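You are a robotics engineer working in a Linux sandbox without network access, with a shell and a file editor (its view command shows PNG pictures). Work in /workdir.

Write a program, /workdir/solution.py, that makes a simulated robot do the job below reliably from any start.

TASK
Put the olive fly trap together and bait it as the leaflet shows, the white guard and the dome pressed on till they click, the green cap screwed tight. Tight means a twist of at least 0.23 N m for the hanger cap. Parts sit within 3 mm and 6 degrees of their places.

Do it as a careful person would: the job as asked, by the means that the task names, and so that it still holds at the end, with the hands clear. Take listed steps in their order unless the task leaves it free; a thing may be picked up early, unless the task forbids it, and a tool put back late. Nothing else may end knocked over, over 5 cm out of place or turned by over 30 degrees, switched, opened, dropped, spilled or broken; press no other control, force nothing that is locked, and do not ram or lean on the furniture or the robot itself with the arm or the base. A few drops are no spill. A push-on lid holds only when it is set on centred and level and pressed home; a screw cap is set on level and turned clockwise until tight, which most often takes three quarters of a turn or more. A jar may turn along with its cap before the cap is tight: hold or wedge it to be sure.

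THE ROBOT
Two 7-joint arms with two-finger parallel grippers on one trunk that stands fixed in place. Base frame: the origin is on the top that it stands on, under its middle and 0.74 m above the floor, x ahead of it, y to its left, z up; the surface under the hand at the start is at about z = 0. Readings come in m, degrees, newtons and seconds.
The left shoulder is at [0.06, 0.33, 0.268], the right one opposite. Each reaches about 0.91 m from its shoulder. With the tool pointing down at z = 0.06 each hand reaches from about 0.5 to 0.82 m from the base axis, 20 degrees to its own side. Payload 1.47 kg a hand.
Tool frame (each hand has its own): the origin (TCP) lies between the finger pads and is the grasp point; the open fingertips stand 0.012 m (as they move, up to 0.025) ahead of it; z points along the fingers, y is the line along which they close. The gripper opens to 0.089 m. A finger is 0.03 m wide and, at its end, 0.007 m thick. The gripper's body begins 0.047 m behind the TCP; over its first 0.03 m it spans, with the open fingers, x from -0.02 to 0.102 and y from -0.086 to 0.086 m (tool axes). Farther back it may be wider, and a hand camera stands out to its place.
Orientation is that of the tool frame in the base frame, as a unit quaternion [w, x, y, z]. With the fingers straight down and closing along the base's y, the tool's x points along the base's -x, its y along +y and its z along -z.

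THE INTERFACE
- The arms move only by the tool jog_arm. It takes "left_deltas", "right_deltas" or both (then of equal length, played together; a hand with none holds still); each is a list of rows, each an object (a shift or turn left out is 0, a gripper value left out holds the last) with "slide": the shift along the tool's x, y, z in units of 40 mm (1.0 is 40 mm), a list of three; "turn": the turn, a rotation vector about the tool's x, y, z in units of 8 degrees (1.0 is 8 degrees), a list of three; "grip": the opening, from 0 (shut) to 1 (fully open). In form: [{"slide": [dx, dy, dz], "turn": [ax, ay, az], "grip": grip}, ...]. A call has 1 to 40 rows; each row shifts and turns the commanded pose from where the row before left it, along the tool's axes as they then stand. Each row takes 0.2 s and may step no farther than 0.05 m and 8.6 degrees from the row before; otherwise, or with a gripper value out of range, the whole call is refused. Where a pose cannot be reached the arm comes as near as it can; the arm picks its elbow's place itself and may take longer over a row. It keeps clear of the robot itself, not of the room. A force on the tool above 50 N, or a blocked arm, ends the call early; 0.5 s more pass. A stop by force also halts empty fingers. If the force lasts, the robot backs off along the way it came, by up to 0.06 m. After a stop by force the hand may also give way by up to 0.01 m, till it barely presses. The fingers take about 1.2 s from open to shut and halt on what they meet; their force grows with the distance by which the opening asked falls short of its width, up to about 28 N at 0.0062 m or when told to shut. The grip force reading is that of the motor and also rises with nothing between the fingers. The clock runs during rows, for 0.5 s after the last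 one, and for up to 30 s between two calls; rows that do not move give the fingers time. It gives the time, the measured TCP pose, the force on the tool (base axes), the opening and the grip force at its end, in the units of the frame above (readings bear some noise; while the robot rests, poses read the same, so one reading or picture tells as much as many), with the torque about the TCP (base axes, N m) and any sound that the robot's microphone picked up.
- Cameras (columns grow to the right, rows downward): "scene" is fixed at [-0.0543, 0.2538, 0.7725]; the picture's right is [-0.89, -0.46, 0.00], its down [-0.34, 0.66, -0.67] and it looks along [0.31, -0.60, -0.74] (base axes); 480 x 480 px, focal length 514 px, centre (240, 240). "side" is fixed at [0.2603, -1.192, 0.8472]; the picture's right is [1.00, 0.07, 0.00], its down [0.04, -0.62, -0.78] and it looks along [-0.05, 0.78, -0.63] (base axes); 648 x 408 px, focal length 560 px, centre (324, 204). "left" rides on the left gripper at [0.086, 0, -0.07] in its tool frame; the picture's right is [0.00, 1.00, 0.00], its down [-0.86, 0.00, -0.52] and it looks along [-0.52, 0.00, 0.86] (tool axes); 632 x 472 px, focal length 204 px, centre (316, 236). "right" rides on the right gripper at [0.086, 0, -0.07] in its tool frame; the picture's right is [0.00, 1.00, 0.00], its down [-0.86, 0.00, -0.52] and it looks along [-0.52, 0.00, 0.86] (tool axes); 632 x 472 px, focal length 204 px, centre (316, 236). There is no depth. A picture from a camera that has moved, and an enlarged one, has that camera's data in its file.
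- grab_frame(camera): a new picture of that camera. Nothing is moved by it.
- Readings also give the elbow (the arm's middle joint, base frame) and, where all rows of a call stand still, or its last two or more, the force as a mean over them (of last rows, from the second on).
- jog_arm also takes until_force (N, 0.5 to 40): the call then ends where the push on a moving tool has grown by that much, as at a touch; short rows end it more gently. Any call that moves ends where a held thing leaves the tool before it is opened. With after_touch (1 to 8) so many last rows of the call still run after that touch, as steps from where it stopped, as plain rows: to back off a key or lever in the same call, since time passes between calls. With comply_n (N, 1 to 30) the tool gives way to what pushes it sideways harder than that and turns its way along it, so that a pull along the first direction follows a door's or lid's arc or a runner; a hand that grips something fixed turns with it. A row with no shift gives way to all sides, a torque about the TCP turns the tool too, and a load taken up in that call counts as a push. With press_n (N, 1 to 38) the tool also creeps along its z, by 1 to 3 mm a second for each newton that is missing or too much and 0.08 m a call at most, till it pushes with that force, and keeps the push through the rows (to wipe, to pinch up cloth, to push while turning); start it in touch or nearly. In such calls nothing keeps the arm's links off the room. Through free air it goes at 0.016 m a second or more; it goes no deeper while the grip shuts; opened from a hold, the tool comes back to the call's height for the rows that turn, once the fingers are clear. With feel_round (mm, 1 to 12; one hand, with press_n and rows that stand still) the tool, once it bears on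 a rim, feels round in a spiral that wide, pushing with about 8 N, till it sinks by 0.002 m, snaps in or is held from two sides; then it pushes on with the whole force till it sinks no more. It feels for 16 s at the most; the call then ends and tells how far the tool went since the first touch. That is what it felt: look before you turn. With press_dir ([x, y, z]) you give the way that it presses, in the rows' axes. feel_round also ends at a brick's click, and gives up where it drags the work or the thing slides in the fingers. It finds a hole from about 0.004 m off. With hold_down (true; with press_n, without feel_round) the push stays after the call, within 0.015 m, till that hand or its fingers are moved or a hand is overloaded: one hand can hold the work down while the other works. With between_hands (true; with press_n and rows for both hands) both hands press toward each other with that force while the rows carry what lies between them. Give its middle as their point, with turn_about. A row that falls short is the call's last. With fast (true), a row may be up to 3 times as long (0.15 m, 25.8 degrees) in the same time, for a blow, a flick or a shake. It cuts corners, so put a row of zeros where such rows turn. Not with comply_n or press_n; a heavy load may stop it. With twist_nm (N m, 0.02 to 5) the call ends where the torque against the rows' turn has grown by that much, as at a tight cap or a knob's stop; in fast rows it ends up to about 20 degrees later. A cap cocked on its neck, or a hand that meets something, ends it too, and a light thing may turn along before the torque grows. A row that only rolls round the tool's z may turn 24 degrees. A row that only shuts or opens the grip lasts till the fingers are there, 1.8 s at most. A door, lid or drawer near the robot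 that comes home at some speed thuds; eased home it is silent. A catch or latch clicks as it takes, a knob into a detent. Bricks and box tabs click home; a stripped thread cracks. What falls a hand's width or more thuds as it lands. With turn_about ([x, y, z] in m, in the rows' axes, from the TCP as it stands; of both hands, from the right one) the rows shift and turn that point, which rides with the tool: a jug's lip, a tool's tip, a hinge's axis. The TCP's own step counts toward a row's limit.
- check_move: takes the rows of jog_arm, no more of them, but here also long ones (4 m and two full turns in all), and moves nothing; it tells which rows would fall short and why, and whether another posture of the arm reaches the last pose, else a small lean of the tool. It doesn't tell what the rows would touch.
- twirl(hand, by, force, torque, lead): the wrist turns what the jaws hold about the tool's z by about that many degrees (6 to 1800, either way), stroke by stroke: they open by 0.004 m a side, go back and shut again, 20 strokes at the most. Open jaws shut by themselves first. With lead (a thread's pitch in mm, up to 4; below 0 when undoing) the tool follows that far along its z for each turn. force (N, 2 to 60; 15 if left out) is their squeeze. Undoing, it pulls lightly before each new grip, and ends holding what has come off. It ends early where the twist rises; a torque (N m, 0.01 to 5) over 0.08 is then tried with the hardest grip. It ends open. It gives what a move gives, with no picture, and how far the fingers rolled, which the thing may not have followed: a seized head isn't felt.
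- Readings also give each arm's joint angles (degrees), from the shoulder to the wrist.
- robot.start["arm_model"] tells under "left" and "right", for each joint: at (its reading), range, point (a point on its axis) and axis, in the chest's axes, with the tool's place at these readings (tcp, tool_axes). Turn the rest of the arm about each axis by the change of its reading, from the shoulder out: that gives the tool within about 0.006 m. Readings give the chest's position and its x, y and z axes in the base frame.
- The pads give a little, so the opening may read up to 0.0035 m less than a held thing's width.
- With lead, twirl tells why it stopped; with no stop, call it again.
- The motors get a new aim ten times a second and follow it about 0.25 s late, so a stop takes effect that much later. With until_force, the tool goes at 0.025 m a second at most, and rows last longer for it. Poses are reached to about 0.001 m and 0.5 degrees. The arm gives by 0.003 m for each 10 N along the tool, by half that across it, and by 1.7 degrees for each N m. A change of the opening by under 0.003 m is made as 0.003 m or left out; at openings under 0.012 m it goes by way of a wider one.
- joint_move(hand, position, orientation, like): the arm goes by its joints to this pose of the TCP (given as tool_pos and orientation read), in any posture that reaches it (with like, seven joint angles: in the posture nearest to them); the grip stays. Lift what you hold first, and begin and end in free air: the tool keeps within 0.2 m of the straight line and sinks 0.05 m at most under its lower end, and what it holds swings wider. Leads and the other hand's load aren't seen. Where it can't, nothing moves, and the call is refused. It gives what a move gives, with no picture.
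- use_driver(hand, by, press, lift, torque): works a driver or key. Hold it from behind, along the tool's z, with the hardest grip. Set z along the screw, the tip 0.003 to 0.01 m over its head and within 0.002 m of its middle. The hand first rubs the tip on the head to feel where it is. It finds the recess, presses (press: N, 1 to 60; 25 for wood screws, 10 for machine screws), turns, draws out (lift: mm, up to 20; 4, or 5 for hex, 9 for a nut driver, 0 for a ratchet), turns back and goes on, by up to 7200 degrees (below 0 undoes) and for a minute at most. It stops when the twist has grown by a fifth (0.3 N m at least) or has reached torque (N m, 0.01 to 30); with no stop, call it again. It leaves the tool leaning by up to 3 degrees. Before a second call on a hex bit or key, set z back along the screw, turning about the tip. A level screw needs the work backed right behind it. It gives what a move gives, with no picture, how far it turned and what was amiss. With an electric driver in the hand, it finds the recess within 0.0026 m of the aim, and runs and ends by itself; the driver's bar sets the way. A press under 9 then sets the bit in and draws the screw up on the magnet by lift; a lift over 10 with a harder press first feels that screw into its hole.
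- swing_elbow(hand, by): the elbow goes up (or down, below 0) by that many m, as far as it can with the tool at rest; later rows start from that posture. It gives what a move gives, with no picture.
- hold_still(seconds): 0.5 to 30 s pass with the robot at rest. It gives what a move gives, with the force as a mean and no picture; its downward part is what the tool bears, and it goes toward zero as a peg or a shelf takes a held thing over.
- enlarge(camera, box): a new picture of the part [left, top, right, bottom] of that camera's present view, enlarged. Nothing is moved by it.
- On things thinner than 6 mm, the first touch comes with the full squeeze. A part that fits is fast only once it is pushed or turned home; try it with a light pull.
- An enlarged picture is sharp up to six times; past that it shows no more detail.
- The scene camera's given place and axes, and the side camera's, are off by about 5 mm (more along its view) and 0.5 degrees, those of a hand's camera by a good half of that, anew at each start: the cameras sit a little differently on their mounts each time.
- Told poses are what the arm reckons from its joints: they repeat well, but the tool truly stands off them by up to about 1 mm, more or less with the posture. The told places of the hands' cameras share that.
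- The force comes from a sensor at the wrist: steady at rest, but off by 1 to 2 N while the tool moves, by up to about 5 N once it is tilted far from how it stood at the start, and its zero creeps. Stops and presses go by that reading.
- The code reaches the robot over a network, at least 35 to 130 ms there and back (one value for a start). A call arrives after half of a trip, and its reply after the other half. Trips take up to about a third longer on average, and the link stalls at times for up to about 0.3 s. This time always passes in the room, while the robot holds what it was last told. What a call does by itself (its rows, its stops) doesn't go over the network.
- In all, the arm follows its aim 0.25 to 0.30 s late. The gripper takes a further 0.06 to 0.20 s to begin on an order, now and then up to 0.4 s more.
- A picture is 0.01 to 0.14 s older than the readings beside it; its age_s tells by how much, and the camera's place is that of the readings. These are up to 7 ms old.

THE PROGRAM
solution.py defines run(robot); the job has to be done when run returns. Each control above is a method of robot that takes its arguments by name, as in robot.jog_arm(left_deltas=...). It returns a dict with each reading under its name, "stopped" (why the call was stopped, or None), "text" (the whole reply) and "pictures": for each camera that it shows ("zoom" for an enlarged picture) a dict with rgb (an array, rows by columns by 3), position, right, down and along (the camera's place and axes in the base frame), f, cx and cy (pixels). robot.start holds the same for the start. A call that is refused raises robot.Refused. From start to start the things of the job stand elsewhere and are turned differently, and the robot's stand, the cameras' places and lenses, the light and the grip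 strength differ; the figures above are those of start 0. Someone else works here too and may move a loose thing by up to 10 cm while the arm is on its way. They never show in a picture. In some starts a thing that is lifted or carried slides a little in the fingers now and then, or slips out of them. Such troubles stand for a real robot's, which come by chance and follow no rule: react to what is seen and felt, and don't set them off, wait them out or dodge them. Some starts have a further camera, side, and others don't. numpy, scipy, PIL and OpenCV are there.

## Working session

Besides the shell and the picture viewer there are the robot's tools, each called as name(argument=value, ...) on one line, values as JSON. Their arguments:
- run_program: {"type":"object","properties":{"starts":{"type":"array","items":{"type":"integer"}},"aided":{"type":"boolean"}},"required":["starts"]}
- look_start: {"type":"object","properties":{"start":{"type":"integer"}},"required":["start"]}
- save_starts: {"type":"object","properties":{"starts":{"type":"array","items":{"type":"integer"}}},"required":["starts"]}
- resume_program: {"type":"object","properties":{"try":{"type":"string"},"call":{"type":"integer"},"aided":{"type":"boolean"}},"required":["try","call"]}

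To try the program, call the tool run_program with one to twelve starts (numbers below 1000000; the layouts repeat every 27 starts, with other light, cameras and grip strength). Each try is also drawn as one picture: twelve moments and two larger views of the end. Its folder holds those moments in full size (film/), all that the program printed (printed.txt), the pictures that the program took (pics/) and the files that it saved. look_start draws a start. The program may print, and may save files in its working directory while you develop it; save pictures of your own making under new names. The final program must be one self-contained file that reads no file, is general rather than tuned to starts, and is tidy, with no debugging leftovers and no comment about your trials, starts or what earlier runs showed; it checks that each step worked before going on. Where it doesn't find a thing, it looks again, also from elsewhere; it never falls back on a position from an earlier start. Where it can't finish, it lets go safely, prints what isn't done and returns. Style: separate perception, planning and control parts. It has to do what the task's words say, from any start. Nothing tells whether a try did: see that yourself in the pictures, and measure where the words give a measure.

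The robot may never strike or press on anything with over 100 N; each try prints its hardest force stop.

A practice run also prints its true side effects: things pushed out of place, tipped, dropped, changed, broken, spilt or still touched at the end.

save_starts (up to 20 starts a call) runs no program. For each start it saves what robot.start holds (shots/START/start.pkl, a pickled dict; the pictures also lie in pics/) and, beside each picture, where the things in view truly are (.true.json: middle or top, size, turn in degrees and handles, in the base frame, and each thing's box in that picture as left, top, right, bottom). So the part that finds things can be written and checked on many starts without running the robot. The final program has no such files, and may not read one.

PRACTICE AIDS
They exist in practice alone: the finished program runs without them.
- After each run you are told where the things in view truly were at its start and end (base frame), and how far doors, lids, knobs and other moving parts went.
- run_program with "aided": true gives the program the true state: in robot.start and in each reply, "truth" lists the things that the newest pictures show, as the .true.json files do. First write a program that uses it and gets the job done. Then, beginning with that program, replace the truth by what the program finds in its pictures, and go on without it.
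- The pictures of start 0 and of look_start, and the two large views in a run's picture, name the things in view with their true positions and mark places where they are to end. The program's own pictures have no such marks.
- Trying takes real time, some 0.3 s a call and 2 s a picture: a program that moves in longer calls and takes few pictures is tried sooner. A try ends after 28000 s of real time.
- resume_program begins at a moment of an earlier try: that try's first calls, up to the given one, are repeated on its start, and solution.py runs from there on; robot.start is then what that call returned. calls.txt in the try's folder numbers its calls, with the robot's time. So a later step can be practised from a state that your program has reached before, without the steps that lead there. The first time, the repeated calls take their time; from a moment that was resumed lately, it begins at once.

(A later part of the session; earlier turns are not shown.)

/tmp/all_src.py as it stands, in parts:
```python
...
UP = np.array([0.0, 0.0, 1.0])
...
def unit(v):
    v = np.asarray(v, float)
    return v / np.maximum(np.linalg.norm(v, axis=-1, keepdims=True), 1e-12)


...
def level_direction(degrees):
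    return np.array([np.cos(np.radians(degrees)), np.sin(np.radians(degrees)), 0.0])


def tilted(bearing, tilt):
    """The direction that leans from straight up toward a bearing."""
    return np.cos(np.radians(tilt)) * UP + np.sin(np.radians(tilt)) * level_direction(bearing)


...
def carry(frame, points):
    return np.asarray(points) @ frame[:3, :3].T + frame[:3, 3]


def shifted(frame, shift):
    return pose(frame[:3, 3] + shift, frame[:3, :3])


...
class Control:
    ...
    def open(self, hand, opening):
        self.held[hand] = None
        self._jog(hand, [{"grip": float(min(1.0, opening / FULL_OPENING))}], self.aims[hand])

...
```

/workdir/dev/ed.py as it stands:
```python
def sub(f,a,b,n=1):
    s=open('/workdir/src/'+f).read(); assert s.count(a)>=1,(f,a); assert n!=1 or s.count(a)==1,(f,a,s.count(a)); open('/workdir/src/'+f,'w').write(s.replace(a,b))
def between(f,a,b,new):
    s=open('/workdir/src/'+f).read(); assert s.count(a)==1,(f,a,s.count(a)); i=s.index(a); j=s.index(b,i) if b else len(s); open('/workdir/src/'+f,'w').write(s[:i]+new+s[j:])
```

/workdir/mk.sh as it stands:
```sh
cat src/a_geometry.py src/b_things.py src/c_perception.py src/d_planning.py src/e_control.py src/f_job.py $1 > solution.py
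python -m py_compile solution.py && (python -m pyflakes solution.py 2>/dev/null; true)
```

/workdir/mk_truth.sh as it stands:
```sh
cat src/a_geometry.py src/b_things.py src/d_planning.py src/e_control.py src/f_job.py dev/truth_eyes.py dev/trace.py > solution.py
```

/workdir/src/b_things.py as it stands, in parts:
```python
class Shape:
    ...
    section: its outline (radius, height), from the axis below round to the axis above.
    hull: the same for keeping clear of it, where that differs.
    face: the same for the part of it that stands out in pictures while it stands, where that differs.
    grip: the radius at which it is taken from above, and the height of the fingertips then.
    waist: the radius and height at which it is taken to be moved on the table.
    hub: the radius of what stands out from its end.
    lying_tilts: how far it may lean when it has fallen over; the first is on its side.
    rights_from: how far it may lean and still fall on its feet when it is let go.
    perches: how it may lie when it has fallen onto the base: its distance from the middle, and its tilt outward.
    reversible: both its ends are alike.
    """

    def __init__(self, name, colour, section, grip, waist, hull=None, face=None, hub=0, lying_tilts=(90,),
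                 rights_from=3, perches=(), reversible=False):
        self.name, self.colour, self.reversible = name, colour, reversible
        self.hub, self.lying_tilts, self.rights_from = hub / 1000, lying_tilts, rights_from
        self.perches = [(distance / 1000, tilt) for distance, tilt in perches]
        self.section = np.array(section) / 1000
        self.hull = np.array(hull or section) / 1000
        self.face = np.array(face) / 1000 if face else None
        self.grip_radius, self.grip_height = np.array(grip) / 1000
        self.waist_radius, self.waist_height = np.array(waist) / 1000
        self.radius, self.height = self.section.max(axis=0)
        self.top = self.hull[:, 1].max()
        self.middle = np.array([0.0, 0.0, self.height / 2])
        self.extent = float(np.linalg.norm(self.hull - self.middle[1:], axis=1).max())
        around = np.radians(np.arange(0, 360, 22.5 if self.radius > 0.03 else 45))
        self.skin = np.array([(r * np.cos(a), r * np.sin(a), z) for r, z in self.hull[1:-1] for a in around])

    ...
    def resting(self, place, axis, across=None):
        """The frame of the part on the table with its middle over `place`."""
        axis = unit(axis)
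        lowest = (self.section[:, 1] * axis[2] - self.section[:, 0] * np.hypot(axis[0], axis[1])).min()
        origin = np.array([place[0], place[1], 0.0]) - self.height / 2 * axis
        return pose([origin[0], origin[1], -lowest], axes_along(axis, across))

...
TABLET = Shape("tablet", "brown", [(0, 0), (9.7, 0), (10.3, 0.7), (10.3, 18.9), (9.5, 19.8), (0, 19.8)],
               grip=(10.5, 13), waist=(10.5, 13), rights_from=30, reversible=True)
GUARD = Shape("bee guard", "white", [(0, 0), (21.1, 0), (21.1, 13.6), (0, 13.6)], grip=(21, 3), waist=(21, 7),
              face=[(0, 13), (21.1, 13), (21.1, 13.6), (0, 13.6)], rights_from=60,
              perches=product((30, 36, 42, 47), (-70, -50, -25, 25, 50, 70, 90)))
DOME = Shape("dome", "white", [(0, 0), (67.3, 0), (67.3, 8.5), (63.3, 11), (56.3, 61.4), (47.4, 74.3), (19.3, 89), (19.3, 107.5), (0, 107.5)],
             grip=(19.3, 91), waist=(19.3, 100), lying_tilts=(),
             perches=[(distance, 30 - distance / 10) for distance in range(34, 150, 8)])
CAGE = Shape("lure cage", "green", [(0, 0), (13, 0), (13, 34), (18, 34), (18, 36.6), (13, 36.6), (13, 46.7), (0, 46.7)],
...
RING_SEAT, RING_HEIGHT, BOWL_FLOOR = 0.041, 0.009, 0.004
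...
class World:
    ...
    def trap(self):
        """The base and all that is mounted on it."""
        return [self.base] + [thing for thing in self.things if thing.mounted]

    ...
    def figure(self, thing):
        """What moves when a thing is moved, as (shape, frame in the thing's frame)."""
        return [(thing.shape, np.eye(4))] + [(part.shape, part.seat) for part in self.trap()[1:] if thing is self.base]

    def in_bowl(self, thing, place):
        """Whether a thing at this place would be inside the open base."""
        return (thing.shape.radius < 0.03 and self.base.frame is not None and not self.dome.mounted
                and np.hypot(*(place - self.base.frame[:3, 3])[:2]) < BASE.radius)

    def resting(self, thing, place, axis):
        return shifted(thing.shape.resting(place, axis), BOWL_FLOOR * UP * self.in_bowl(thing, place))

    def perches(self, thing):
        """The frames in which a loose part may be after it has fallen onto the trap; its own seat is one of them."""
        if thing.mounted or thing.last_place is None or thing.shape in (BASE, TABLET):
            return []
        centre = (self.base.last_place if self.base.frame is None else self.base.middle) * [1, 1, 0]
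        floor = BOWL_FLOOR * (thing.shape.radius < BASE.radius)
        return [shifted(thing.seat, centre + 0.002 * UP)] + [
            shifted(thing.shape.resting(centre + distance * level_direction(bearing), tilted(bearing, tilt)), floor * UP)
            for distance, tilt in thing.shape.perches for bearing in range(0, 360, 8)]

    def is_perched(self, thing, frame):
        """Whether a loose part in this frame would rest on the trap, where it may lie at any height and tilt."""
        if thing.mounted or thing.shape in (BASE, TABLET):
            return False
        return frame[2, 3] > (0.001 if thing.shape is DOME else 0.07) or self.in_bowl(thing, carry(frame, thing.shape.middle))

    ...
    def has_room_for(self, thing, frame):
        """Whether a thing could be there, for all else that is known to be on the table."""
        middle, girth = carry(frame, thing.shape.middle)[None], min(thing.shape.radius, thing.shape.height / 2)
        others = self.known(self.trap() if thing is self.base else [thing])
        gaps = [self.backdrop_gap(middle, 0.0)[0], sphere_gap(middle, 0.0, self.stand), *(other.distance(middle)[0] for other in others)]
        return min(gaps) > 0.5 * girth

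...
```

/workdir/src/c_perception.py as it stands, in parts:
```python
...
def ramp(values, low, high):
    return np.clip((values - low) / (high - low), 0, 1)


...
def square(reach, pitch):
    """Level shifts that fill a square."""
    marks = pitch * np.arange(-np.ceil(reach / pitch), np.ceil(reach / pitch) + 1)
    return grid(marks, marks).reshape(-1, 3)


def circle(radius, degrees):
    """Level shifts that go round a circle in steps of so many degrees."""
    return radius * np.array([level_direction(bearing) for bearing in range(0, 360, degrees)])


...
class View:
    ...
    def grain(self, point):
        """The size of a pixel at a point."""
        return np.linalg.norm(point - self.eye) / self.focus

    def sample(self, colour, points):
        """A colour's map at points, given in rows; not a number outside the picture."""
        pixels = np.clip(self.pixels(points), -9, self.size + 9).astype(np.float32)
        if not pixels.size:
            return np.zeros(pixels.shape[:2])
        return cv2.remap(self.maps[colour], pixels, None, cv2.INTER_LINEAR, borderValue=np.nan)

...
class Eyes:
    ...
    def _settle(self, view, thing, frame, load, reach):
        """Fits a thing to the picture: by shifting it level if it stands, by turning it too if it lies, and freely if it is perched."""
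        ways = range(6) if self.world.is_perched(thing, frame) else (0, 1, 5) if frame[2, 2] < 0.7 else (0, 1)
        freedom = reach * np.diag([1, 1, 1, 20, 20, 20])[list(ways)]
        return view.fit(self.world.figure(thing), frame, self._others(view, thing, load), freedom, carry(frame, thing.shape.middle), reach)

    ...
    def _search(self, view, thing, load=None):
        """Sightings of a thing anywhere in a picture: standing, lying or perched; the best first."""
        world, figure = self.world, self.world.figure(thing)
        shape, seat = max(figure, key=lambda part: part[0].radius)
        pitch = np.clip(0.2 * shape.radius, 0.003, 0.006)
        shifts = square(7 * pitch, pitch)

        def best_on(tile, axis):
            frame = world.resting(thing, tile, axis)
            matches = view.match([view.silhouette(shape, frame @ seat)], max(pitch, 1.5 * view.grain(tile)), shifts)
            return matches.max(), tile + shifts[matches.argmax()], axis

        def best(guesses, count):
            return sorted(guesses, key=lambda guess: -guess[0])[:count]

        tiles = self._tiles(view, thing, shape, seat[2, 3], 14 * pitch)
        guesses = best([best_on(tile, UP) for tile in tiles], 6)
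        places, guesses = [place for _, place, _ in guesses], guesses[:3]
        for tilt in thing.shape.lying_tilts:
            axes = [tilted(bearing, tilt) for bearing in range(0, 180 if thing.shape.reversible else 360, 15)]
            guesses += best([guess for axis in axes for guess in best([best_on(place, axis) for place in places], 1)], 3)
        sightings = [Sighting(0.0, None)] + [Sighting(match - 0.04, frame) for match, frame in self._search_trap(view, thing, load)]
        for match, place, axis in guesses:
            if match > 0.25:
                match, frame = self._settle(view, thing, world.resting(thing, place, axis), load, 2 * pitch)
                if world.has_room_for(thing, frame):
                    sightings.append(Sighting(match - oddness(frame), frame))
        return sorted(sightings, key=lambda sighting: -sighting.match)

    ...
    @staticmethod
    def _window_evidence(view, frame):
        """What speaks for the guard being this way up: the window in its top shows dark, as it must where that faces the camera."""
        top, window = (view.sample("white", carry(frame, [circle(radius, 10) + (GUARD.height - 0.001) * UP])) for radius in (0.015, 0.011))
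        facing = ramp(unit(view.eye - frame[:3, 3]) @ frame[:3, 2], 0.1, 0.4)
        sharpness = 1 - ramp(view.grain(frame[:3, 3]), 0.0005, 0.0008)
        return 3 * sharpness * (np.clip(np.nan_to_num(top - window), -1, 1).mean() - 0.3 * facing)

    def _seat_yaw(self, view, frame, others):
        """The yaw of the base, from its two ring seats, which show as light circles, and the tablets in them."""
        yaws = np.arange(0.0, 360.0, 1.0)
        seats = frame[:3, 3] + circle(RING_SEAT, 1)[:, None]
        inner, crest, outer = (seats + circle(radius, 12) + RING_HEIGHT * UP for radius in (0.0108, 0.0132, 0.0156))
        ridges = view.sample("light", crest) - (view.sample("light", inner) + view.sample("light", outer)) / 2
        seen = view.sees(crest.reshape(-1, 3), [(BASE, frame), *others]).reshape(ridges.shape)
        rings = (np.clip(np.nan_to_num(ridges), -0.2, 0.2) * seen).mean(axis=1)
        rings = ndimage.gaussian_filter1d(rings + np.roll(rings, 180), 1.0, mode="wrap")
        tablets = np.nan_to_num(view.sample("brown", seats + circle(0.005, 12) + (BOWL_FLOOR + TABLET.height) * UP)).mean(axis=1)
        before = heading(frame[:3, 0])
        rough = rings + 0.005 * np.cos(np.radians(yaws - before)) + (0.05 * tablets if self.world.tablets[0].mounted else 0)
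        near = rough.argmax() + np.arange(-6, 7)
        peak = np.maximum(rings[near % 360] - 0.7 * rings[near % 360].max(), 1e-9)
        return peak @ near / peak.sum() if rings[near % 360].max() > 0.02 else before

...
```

View /workdir/v/a.png

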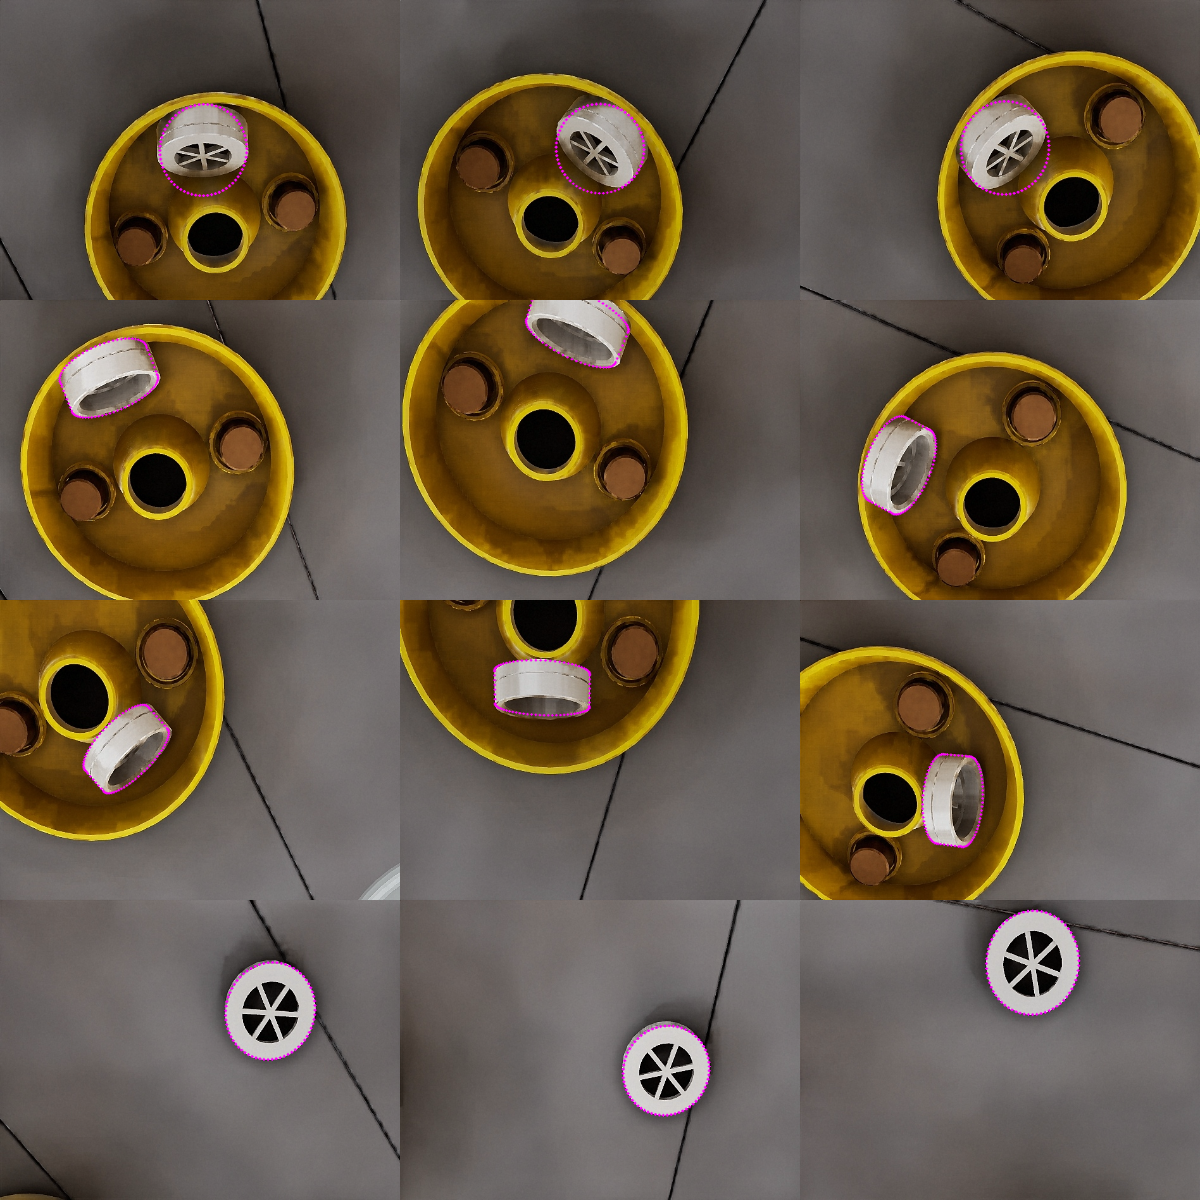

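```bash
cd /workdir && python - <<'E'
exec(open('dev/ed.py').read())
f='b_things.py'
sub(f,"perches: how it may lie when it has fallen onto the base: its distance from the middle, and its tilt outward.",
"perches: how it may lie when it has fallen onto the base: how far from the middle, on what height, with what tilt outward.")
sub(f,"[(distance / 1000, tilt) for distance, tilt in perches]","[(distance / 1000, floor / 1000, tilt) for distance, floor, tilt in perches]")
sub(f,"perches=product((30, 36, 42, 47), (-70, -50, -25, 25, 50, 70, 90)))","""perches=[(29, 4, 78), (31, 4, 68), (33, 4, 58), (36, 4, 46), (34, 4, 90), (39, 4, 90), (44, 4, 90),
                       (42, 4, -52), (44, 4, -60), (46, 4, -70), (47, 4, -80), (38, 18, 30), (42, 18, -25)])""")
sub(f,"[(distance, 30 - distance / 10) for","[(distance, 0, 30 - distance / 10) for")
between(f,"        floor = BOWL_FLOOR * (thing.shape","    def is_perched","""        return [shifted(thing.seat, centre + 0.002 * UP)] + [
            shifted(thing.shape.resting(centre + distance * level_direction(bearing), tilted(bearing, tilt)), floor * UP)
            for distance, floor, tilt in thing.shape.perches for bearing in range(0, 360, 6)]

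""")
between(f,'        """What moves when a thing is moved','    def in_bowl','''        """The parts by which a thing is known in a picture, as (shape, frame in the thing's frame)."""
        mounted = [part for part in self.trap()[1:] if thing is self.base and part.shape is not TABLET]
        return [(thing.shape, np.eye(4))] + [(part.shape, part.seat) for part in mounted]

''')
f='c_perception.py'
sub(f,"freedom = reach * np.diag([1, 1, 1, 20, 20, 20])[list(ways)]","freedom = reach * np.diag([1, 1, 0.2, 10, 10, 20])[list(ways)]")
sub(f,"                if world.has_room_for(thing, frame):","                if world.has_room_for(thing, frame) and not world.is_perched(thing, frame):")
between(f,"    def _window_evidence","    def _seat_yaw",'''    def _spoke_evidence(view, frame):
        """What speaks for the guard being this way up: the six spokes in its top show, as they must where that faces the camera."""
        rings = np.vstack([circle(radius, 5) for radius in (0.006, 0.008, 0.010, 0.012)]) + (GUARD.height - 0.001) * UP
        wave = np.exp(6j * np.arctan2(rings[:, 1], rings[:, 0]))
        spokes = np.abs(np.nan_to_num(view.sample("light", carry(frame, rings + square(0.002, 0.001)[:, None])) @ wave)).max() / len(wave)
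        facing = unit(view.eye - frame[:3, 3]) @ frame[:3, 2]
        clearness = ramp(-view.grain(frame[:3, 3]), -0.0008, -0.0005) * ramp(-abs(facing), -0.97, -0.92)
        return 2 * clearness * (ramp(spokes, 0.02, 0.08) - 0.5 * ramp(facing, 0.1, 0.3))

''')
sub(f,"_window_evidence","_spoke_evidence")
E
sed -i 's/_window_evidence/_spoke_evidence/g' u1.py; python u1.py 03{2,5,6,7,8}_start32 | cut -c1-150
```

```text
032_start32 3 1.8s [0.96 0.96 0.96 0.96] err [-0.4 -0.5 -0.2] tilt 26/25 h -153 [-0.  0.] base shown 0.46 match 0.80
032_start32 4 1.7s [0.96 0.96 0.96 0.96] err [ 0.  -0.4 -0.4] tilt 25/25 h -153 [-0.49  0.  ] base shown 0.46 match 0.87
032_start32 5 1.9s [0.96 0.96 0.96 0.96] err [ 0.  -0.2 -0.3] tilt 26/25 h -153 [-0.  0.] base shown 0.47 match 0.86
032_start32 6 1.9s [0.96 0.96 0.96 0.96] err [ 0.1 -0.2 -0.4] tilt 25/25 h -153 [-0.54  0.  ] base shown 0.47 match 0.93
032_start32 7 2.0s [0.96 0.96 0.96 0.96] err [-0.9 -0.9 -0.3] tilt 25/25 h -153 [-0.  0.] base shown 0.46 match 0.75
032_start32 8 1.8s [0.96 0.96 0.96 0.96] err [-0.5 -0.9 -0.7] tilt 25/25 h -153 [-0.02  0.  ] base shown 0.47 match 0.87
035_start32 3 1.4s [0.83 0.82 0.79 0.79] err [0.5 0.5 0.2] tilt 79/53 h 77 [-0.  0.] base shown 1.00 match 0.79
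035_start32 4 1.0s [0.53 0.52 0.52 0.48] err [-0.3 -1.8 -0.2] tilt 90/53 h -106 [-0.46  2.  ] base shown 0.73 match 1.00
035_start32 5 1.4s [0.8  0.78 0.76 0.76] err [-0.   1.7  0. ] tilt 91/53 h 85 [-0.  0.] base shown 1.00 match 0.71
035_start32 6 0.8s [0.52 0.52 0.51 0.47] err [-0.1 -0.1  0.6] tilt 55/53 h -108 [1.   0.86] base shown 0.71 match 1.00
035_start32 7 1.3s [0.78 0.77 0.77 0.67] err [-0.4 -0.6 -0.6] tilt 55/53 h -106 [0. 0.] base shown 1.00 match 0.65
035_start32 8 1.1s [0.55 0.53 0.51 0.48] err [-2.8 -4.  -1.5] tilt 137/53 h -83 [1. 2.] base shown 0.66 match 1.00
036_start32 3 1.4s [0.82 0.8  0.79 0.78] err [ 0.3 -1.1 -1.7] tilt 66/111 h -92 [-0.  0.] base shown 1.00 match 0.81
036_start32 4 1.2s [0.81 0.8  0.8  0.8 ] err [ 0.3 -0.8 -1.5] tilt 112/111 h 90 [-0.73  0.  ] base shown 0.87 match 1.00
036_start32 5 1.5s [0.74 0.73 0.73 0.72] err [ 0.3 -1.  -1.7] tilt 66/111 h -90 [-0.  0.] base shown 1.00 match 0.86
036_start32 6 1.2s [0.82 0.82 0.82 0.82] err [ 0.4 -0.6  0. ] tilt 111/111 h 89 [-1.  0.] base shown 0.79 match 1.00
036_start32 7 1.5s [0.67 0.67 0.65 0.65] err [-216.7 -400.   -19.2] tilt 0/111 h 0 [-0.  0.] base shown 1.00 match 0.64
036_start32 8 1.1s [0.78 0.77 0.76 0.76] err [-0.3 -0.3 -1.7] tilt 111/111 h 89 [-0.49  0.  ] base shown 0.77 match 1.00
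037_start32 3 1.3s [0.81 0.76 0.73 0.73] err [-0.9  4.1 -0.1] tilt 84/111 h -79 [0. 0.] base shown 1.00 match 0.88
037_start32 4 1.0s [0.78 0.77 0.77 0.77] err [-0.1 -0.2 -0.7] tilt 111/111 h 106 [-0.61  0.  ] base shown 0.45 match 0.87
037_start32 5 1.3s [0.9  0.89 0.73 0.71] err [-0.7  3.1 -0.1] tilt 83/111 h -74 [0. 0.] base shown 1.00 match 0.96
037_start32 6 1.1s [0.72 0.71 0.71 0.69] err [ 0.4 -0.2  0. ] tilt 110/111 h 106 [-0.79  0.  ] base shown 0.47 match 0.93
037_start32 7 1.5s [0.78 0.78 0.7  0.7 ] err [-225.5 -322.   -19.2] tilt 0/111 h 0 [-0.  0.] base shown 1.00 match 0.72
037_start32 8 1.2s [0.65 0.65 0.64 0.64] err [-0.1  0.2 -0.1] tilt 110/111 h 105 [-0.33  0.  ] base shown 0.52 match 1.00
038_start32 3 1.3s [1.   1.   0.58 0.58] err [ 0.2 -0.2 -0.2] tilt 0/0 h 0 [0. 0.] base shown 1.00 match 0.69
038_start32 4 1.0s [1.   1.   0.28 0.28] err [ 0.2 -0.1 -0.2] tilt 0/0 h 0 [0. 0.] base shown 0.00 match 0.00
038_start32 5 1.3s [1.   1.   0.62 0.62] err [ 0.2  0.  -0.2] tilt 0/0 h 0 [0. 0.] base shown 1.00 match 0.74
038_start32 6 1.0s [1.   1.   0.28 0.28] err [ 0.3 -0.2 -0.2] tilt 0/0 h 0 [0. 0.] base shown 0.00 match 0.00
038_start32 7 1.4s [1.   1.   0.88 0.56] err [ 0.2  0.2 -0.2] tilt 0/0 h 0 [0. 0.] base shown 0.82 match 0.64
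038_start32 8 1.0s [1.   1.   0.33 0.33] err [ 0.1  0.1 -0.2] tilt 0/0 h 0 [0. 0.] base shown 0.00 match 0.00
```

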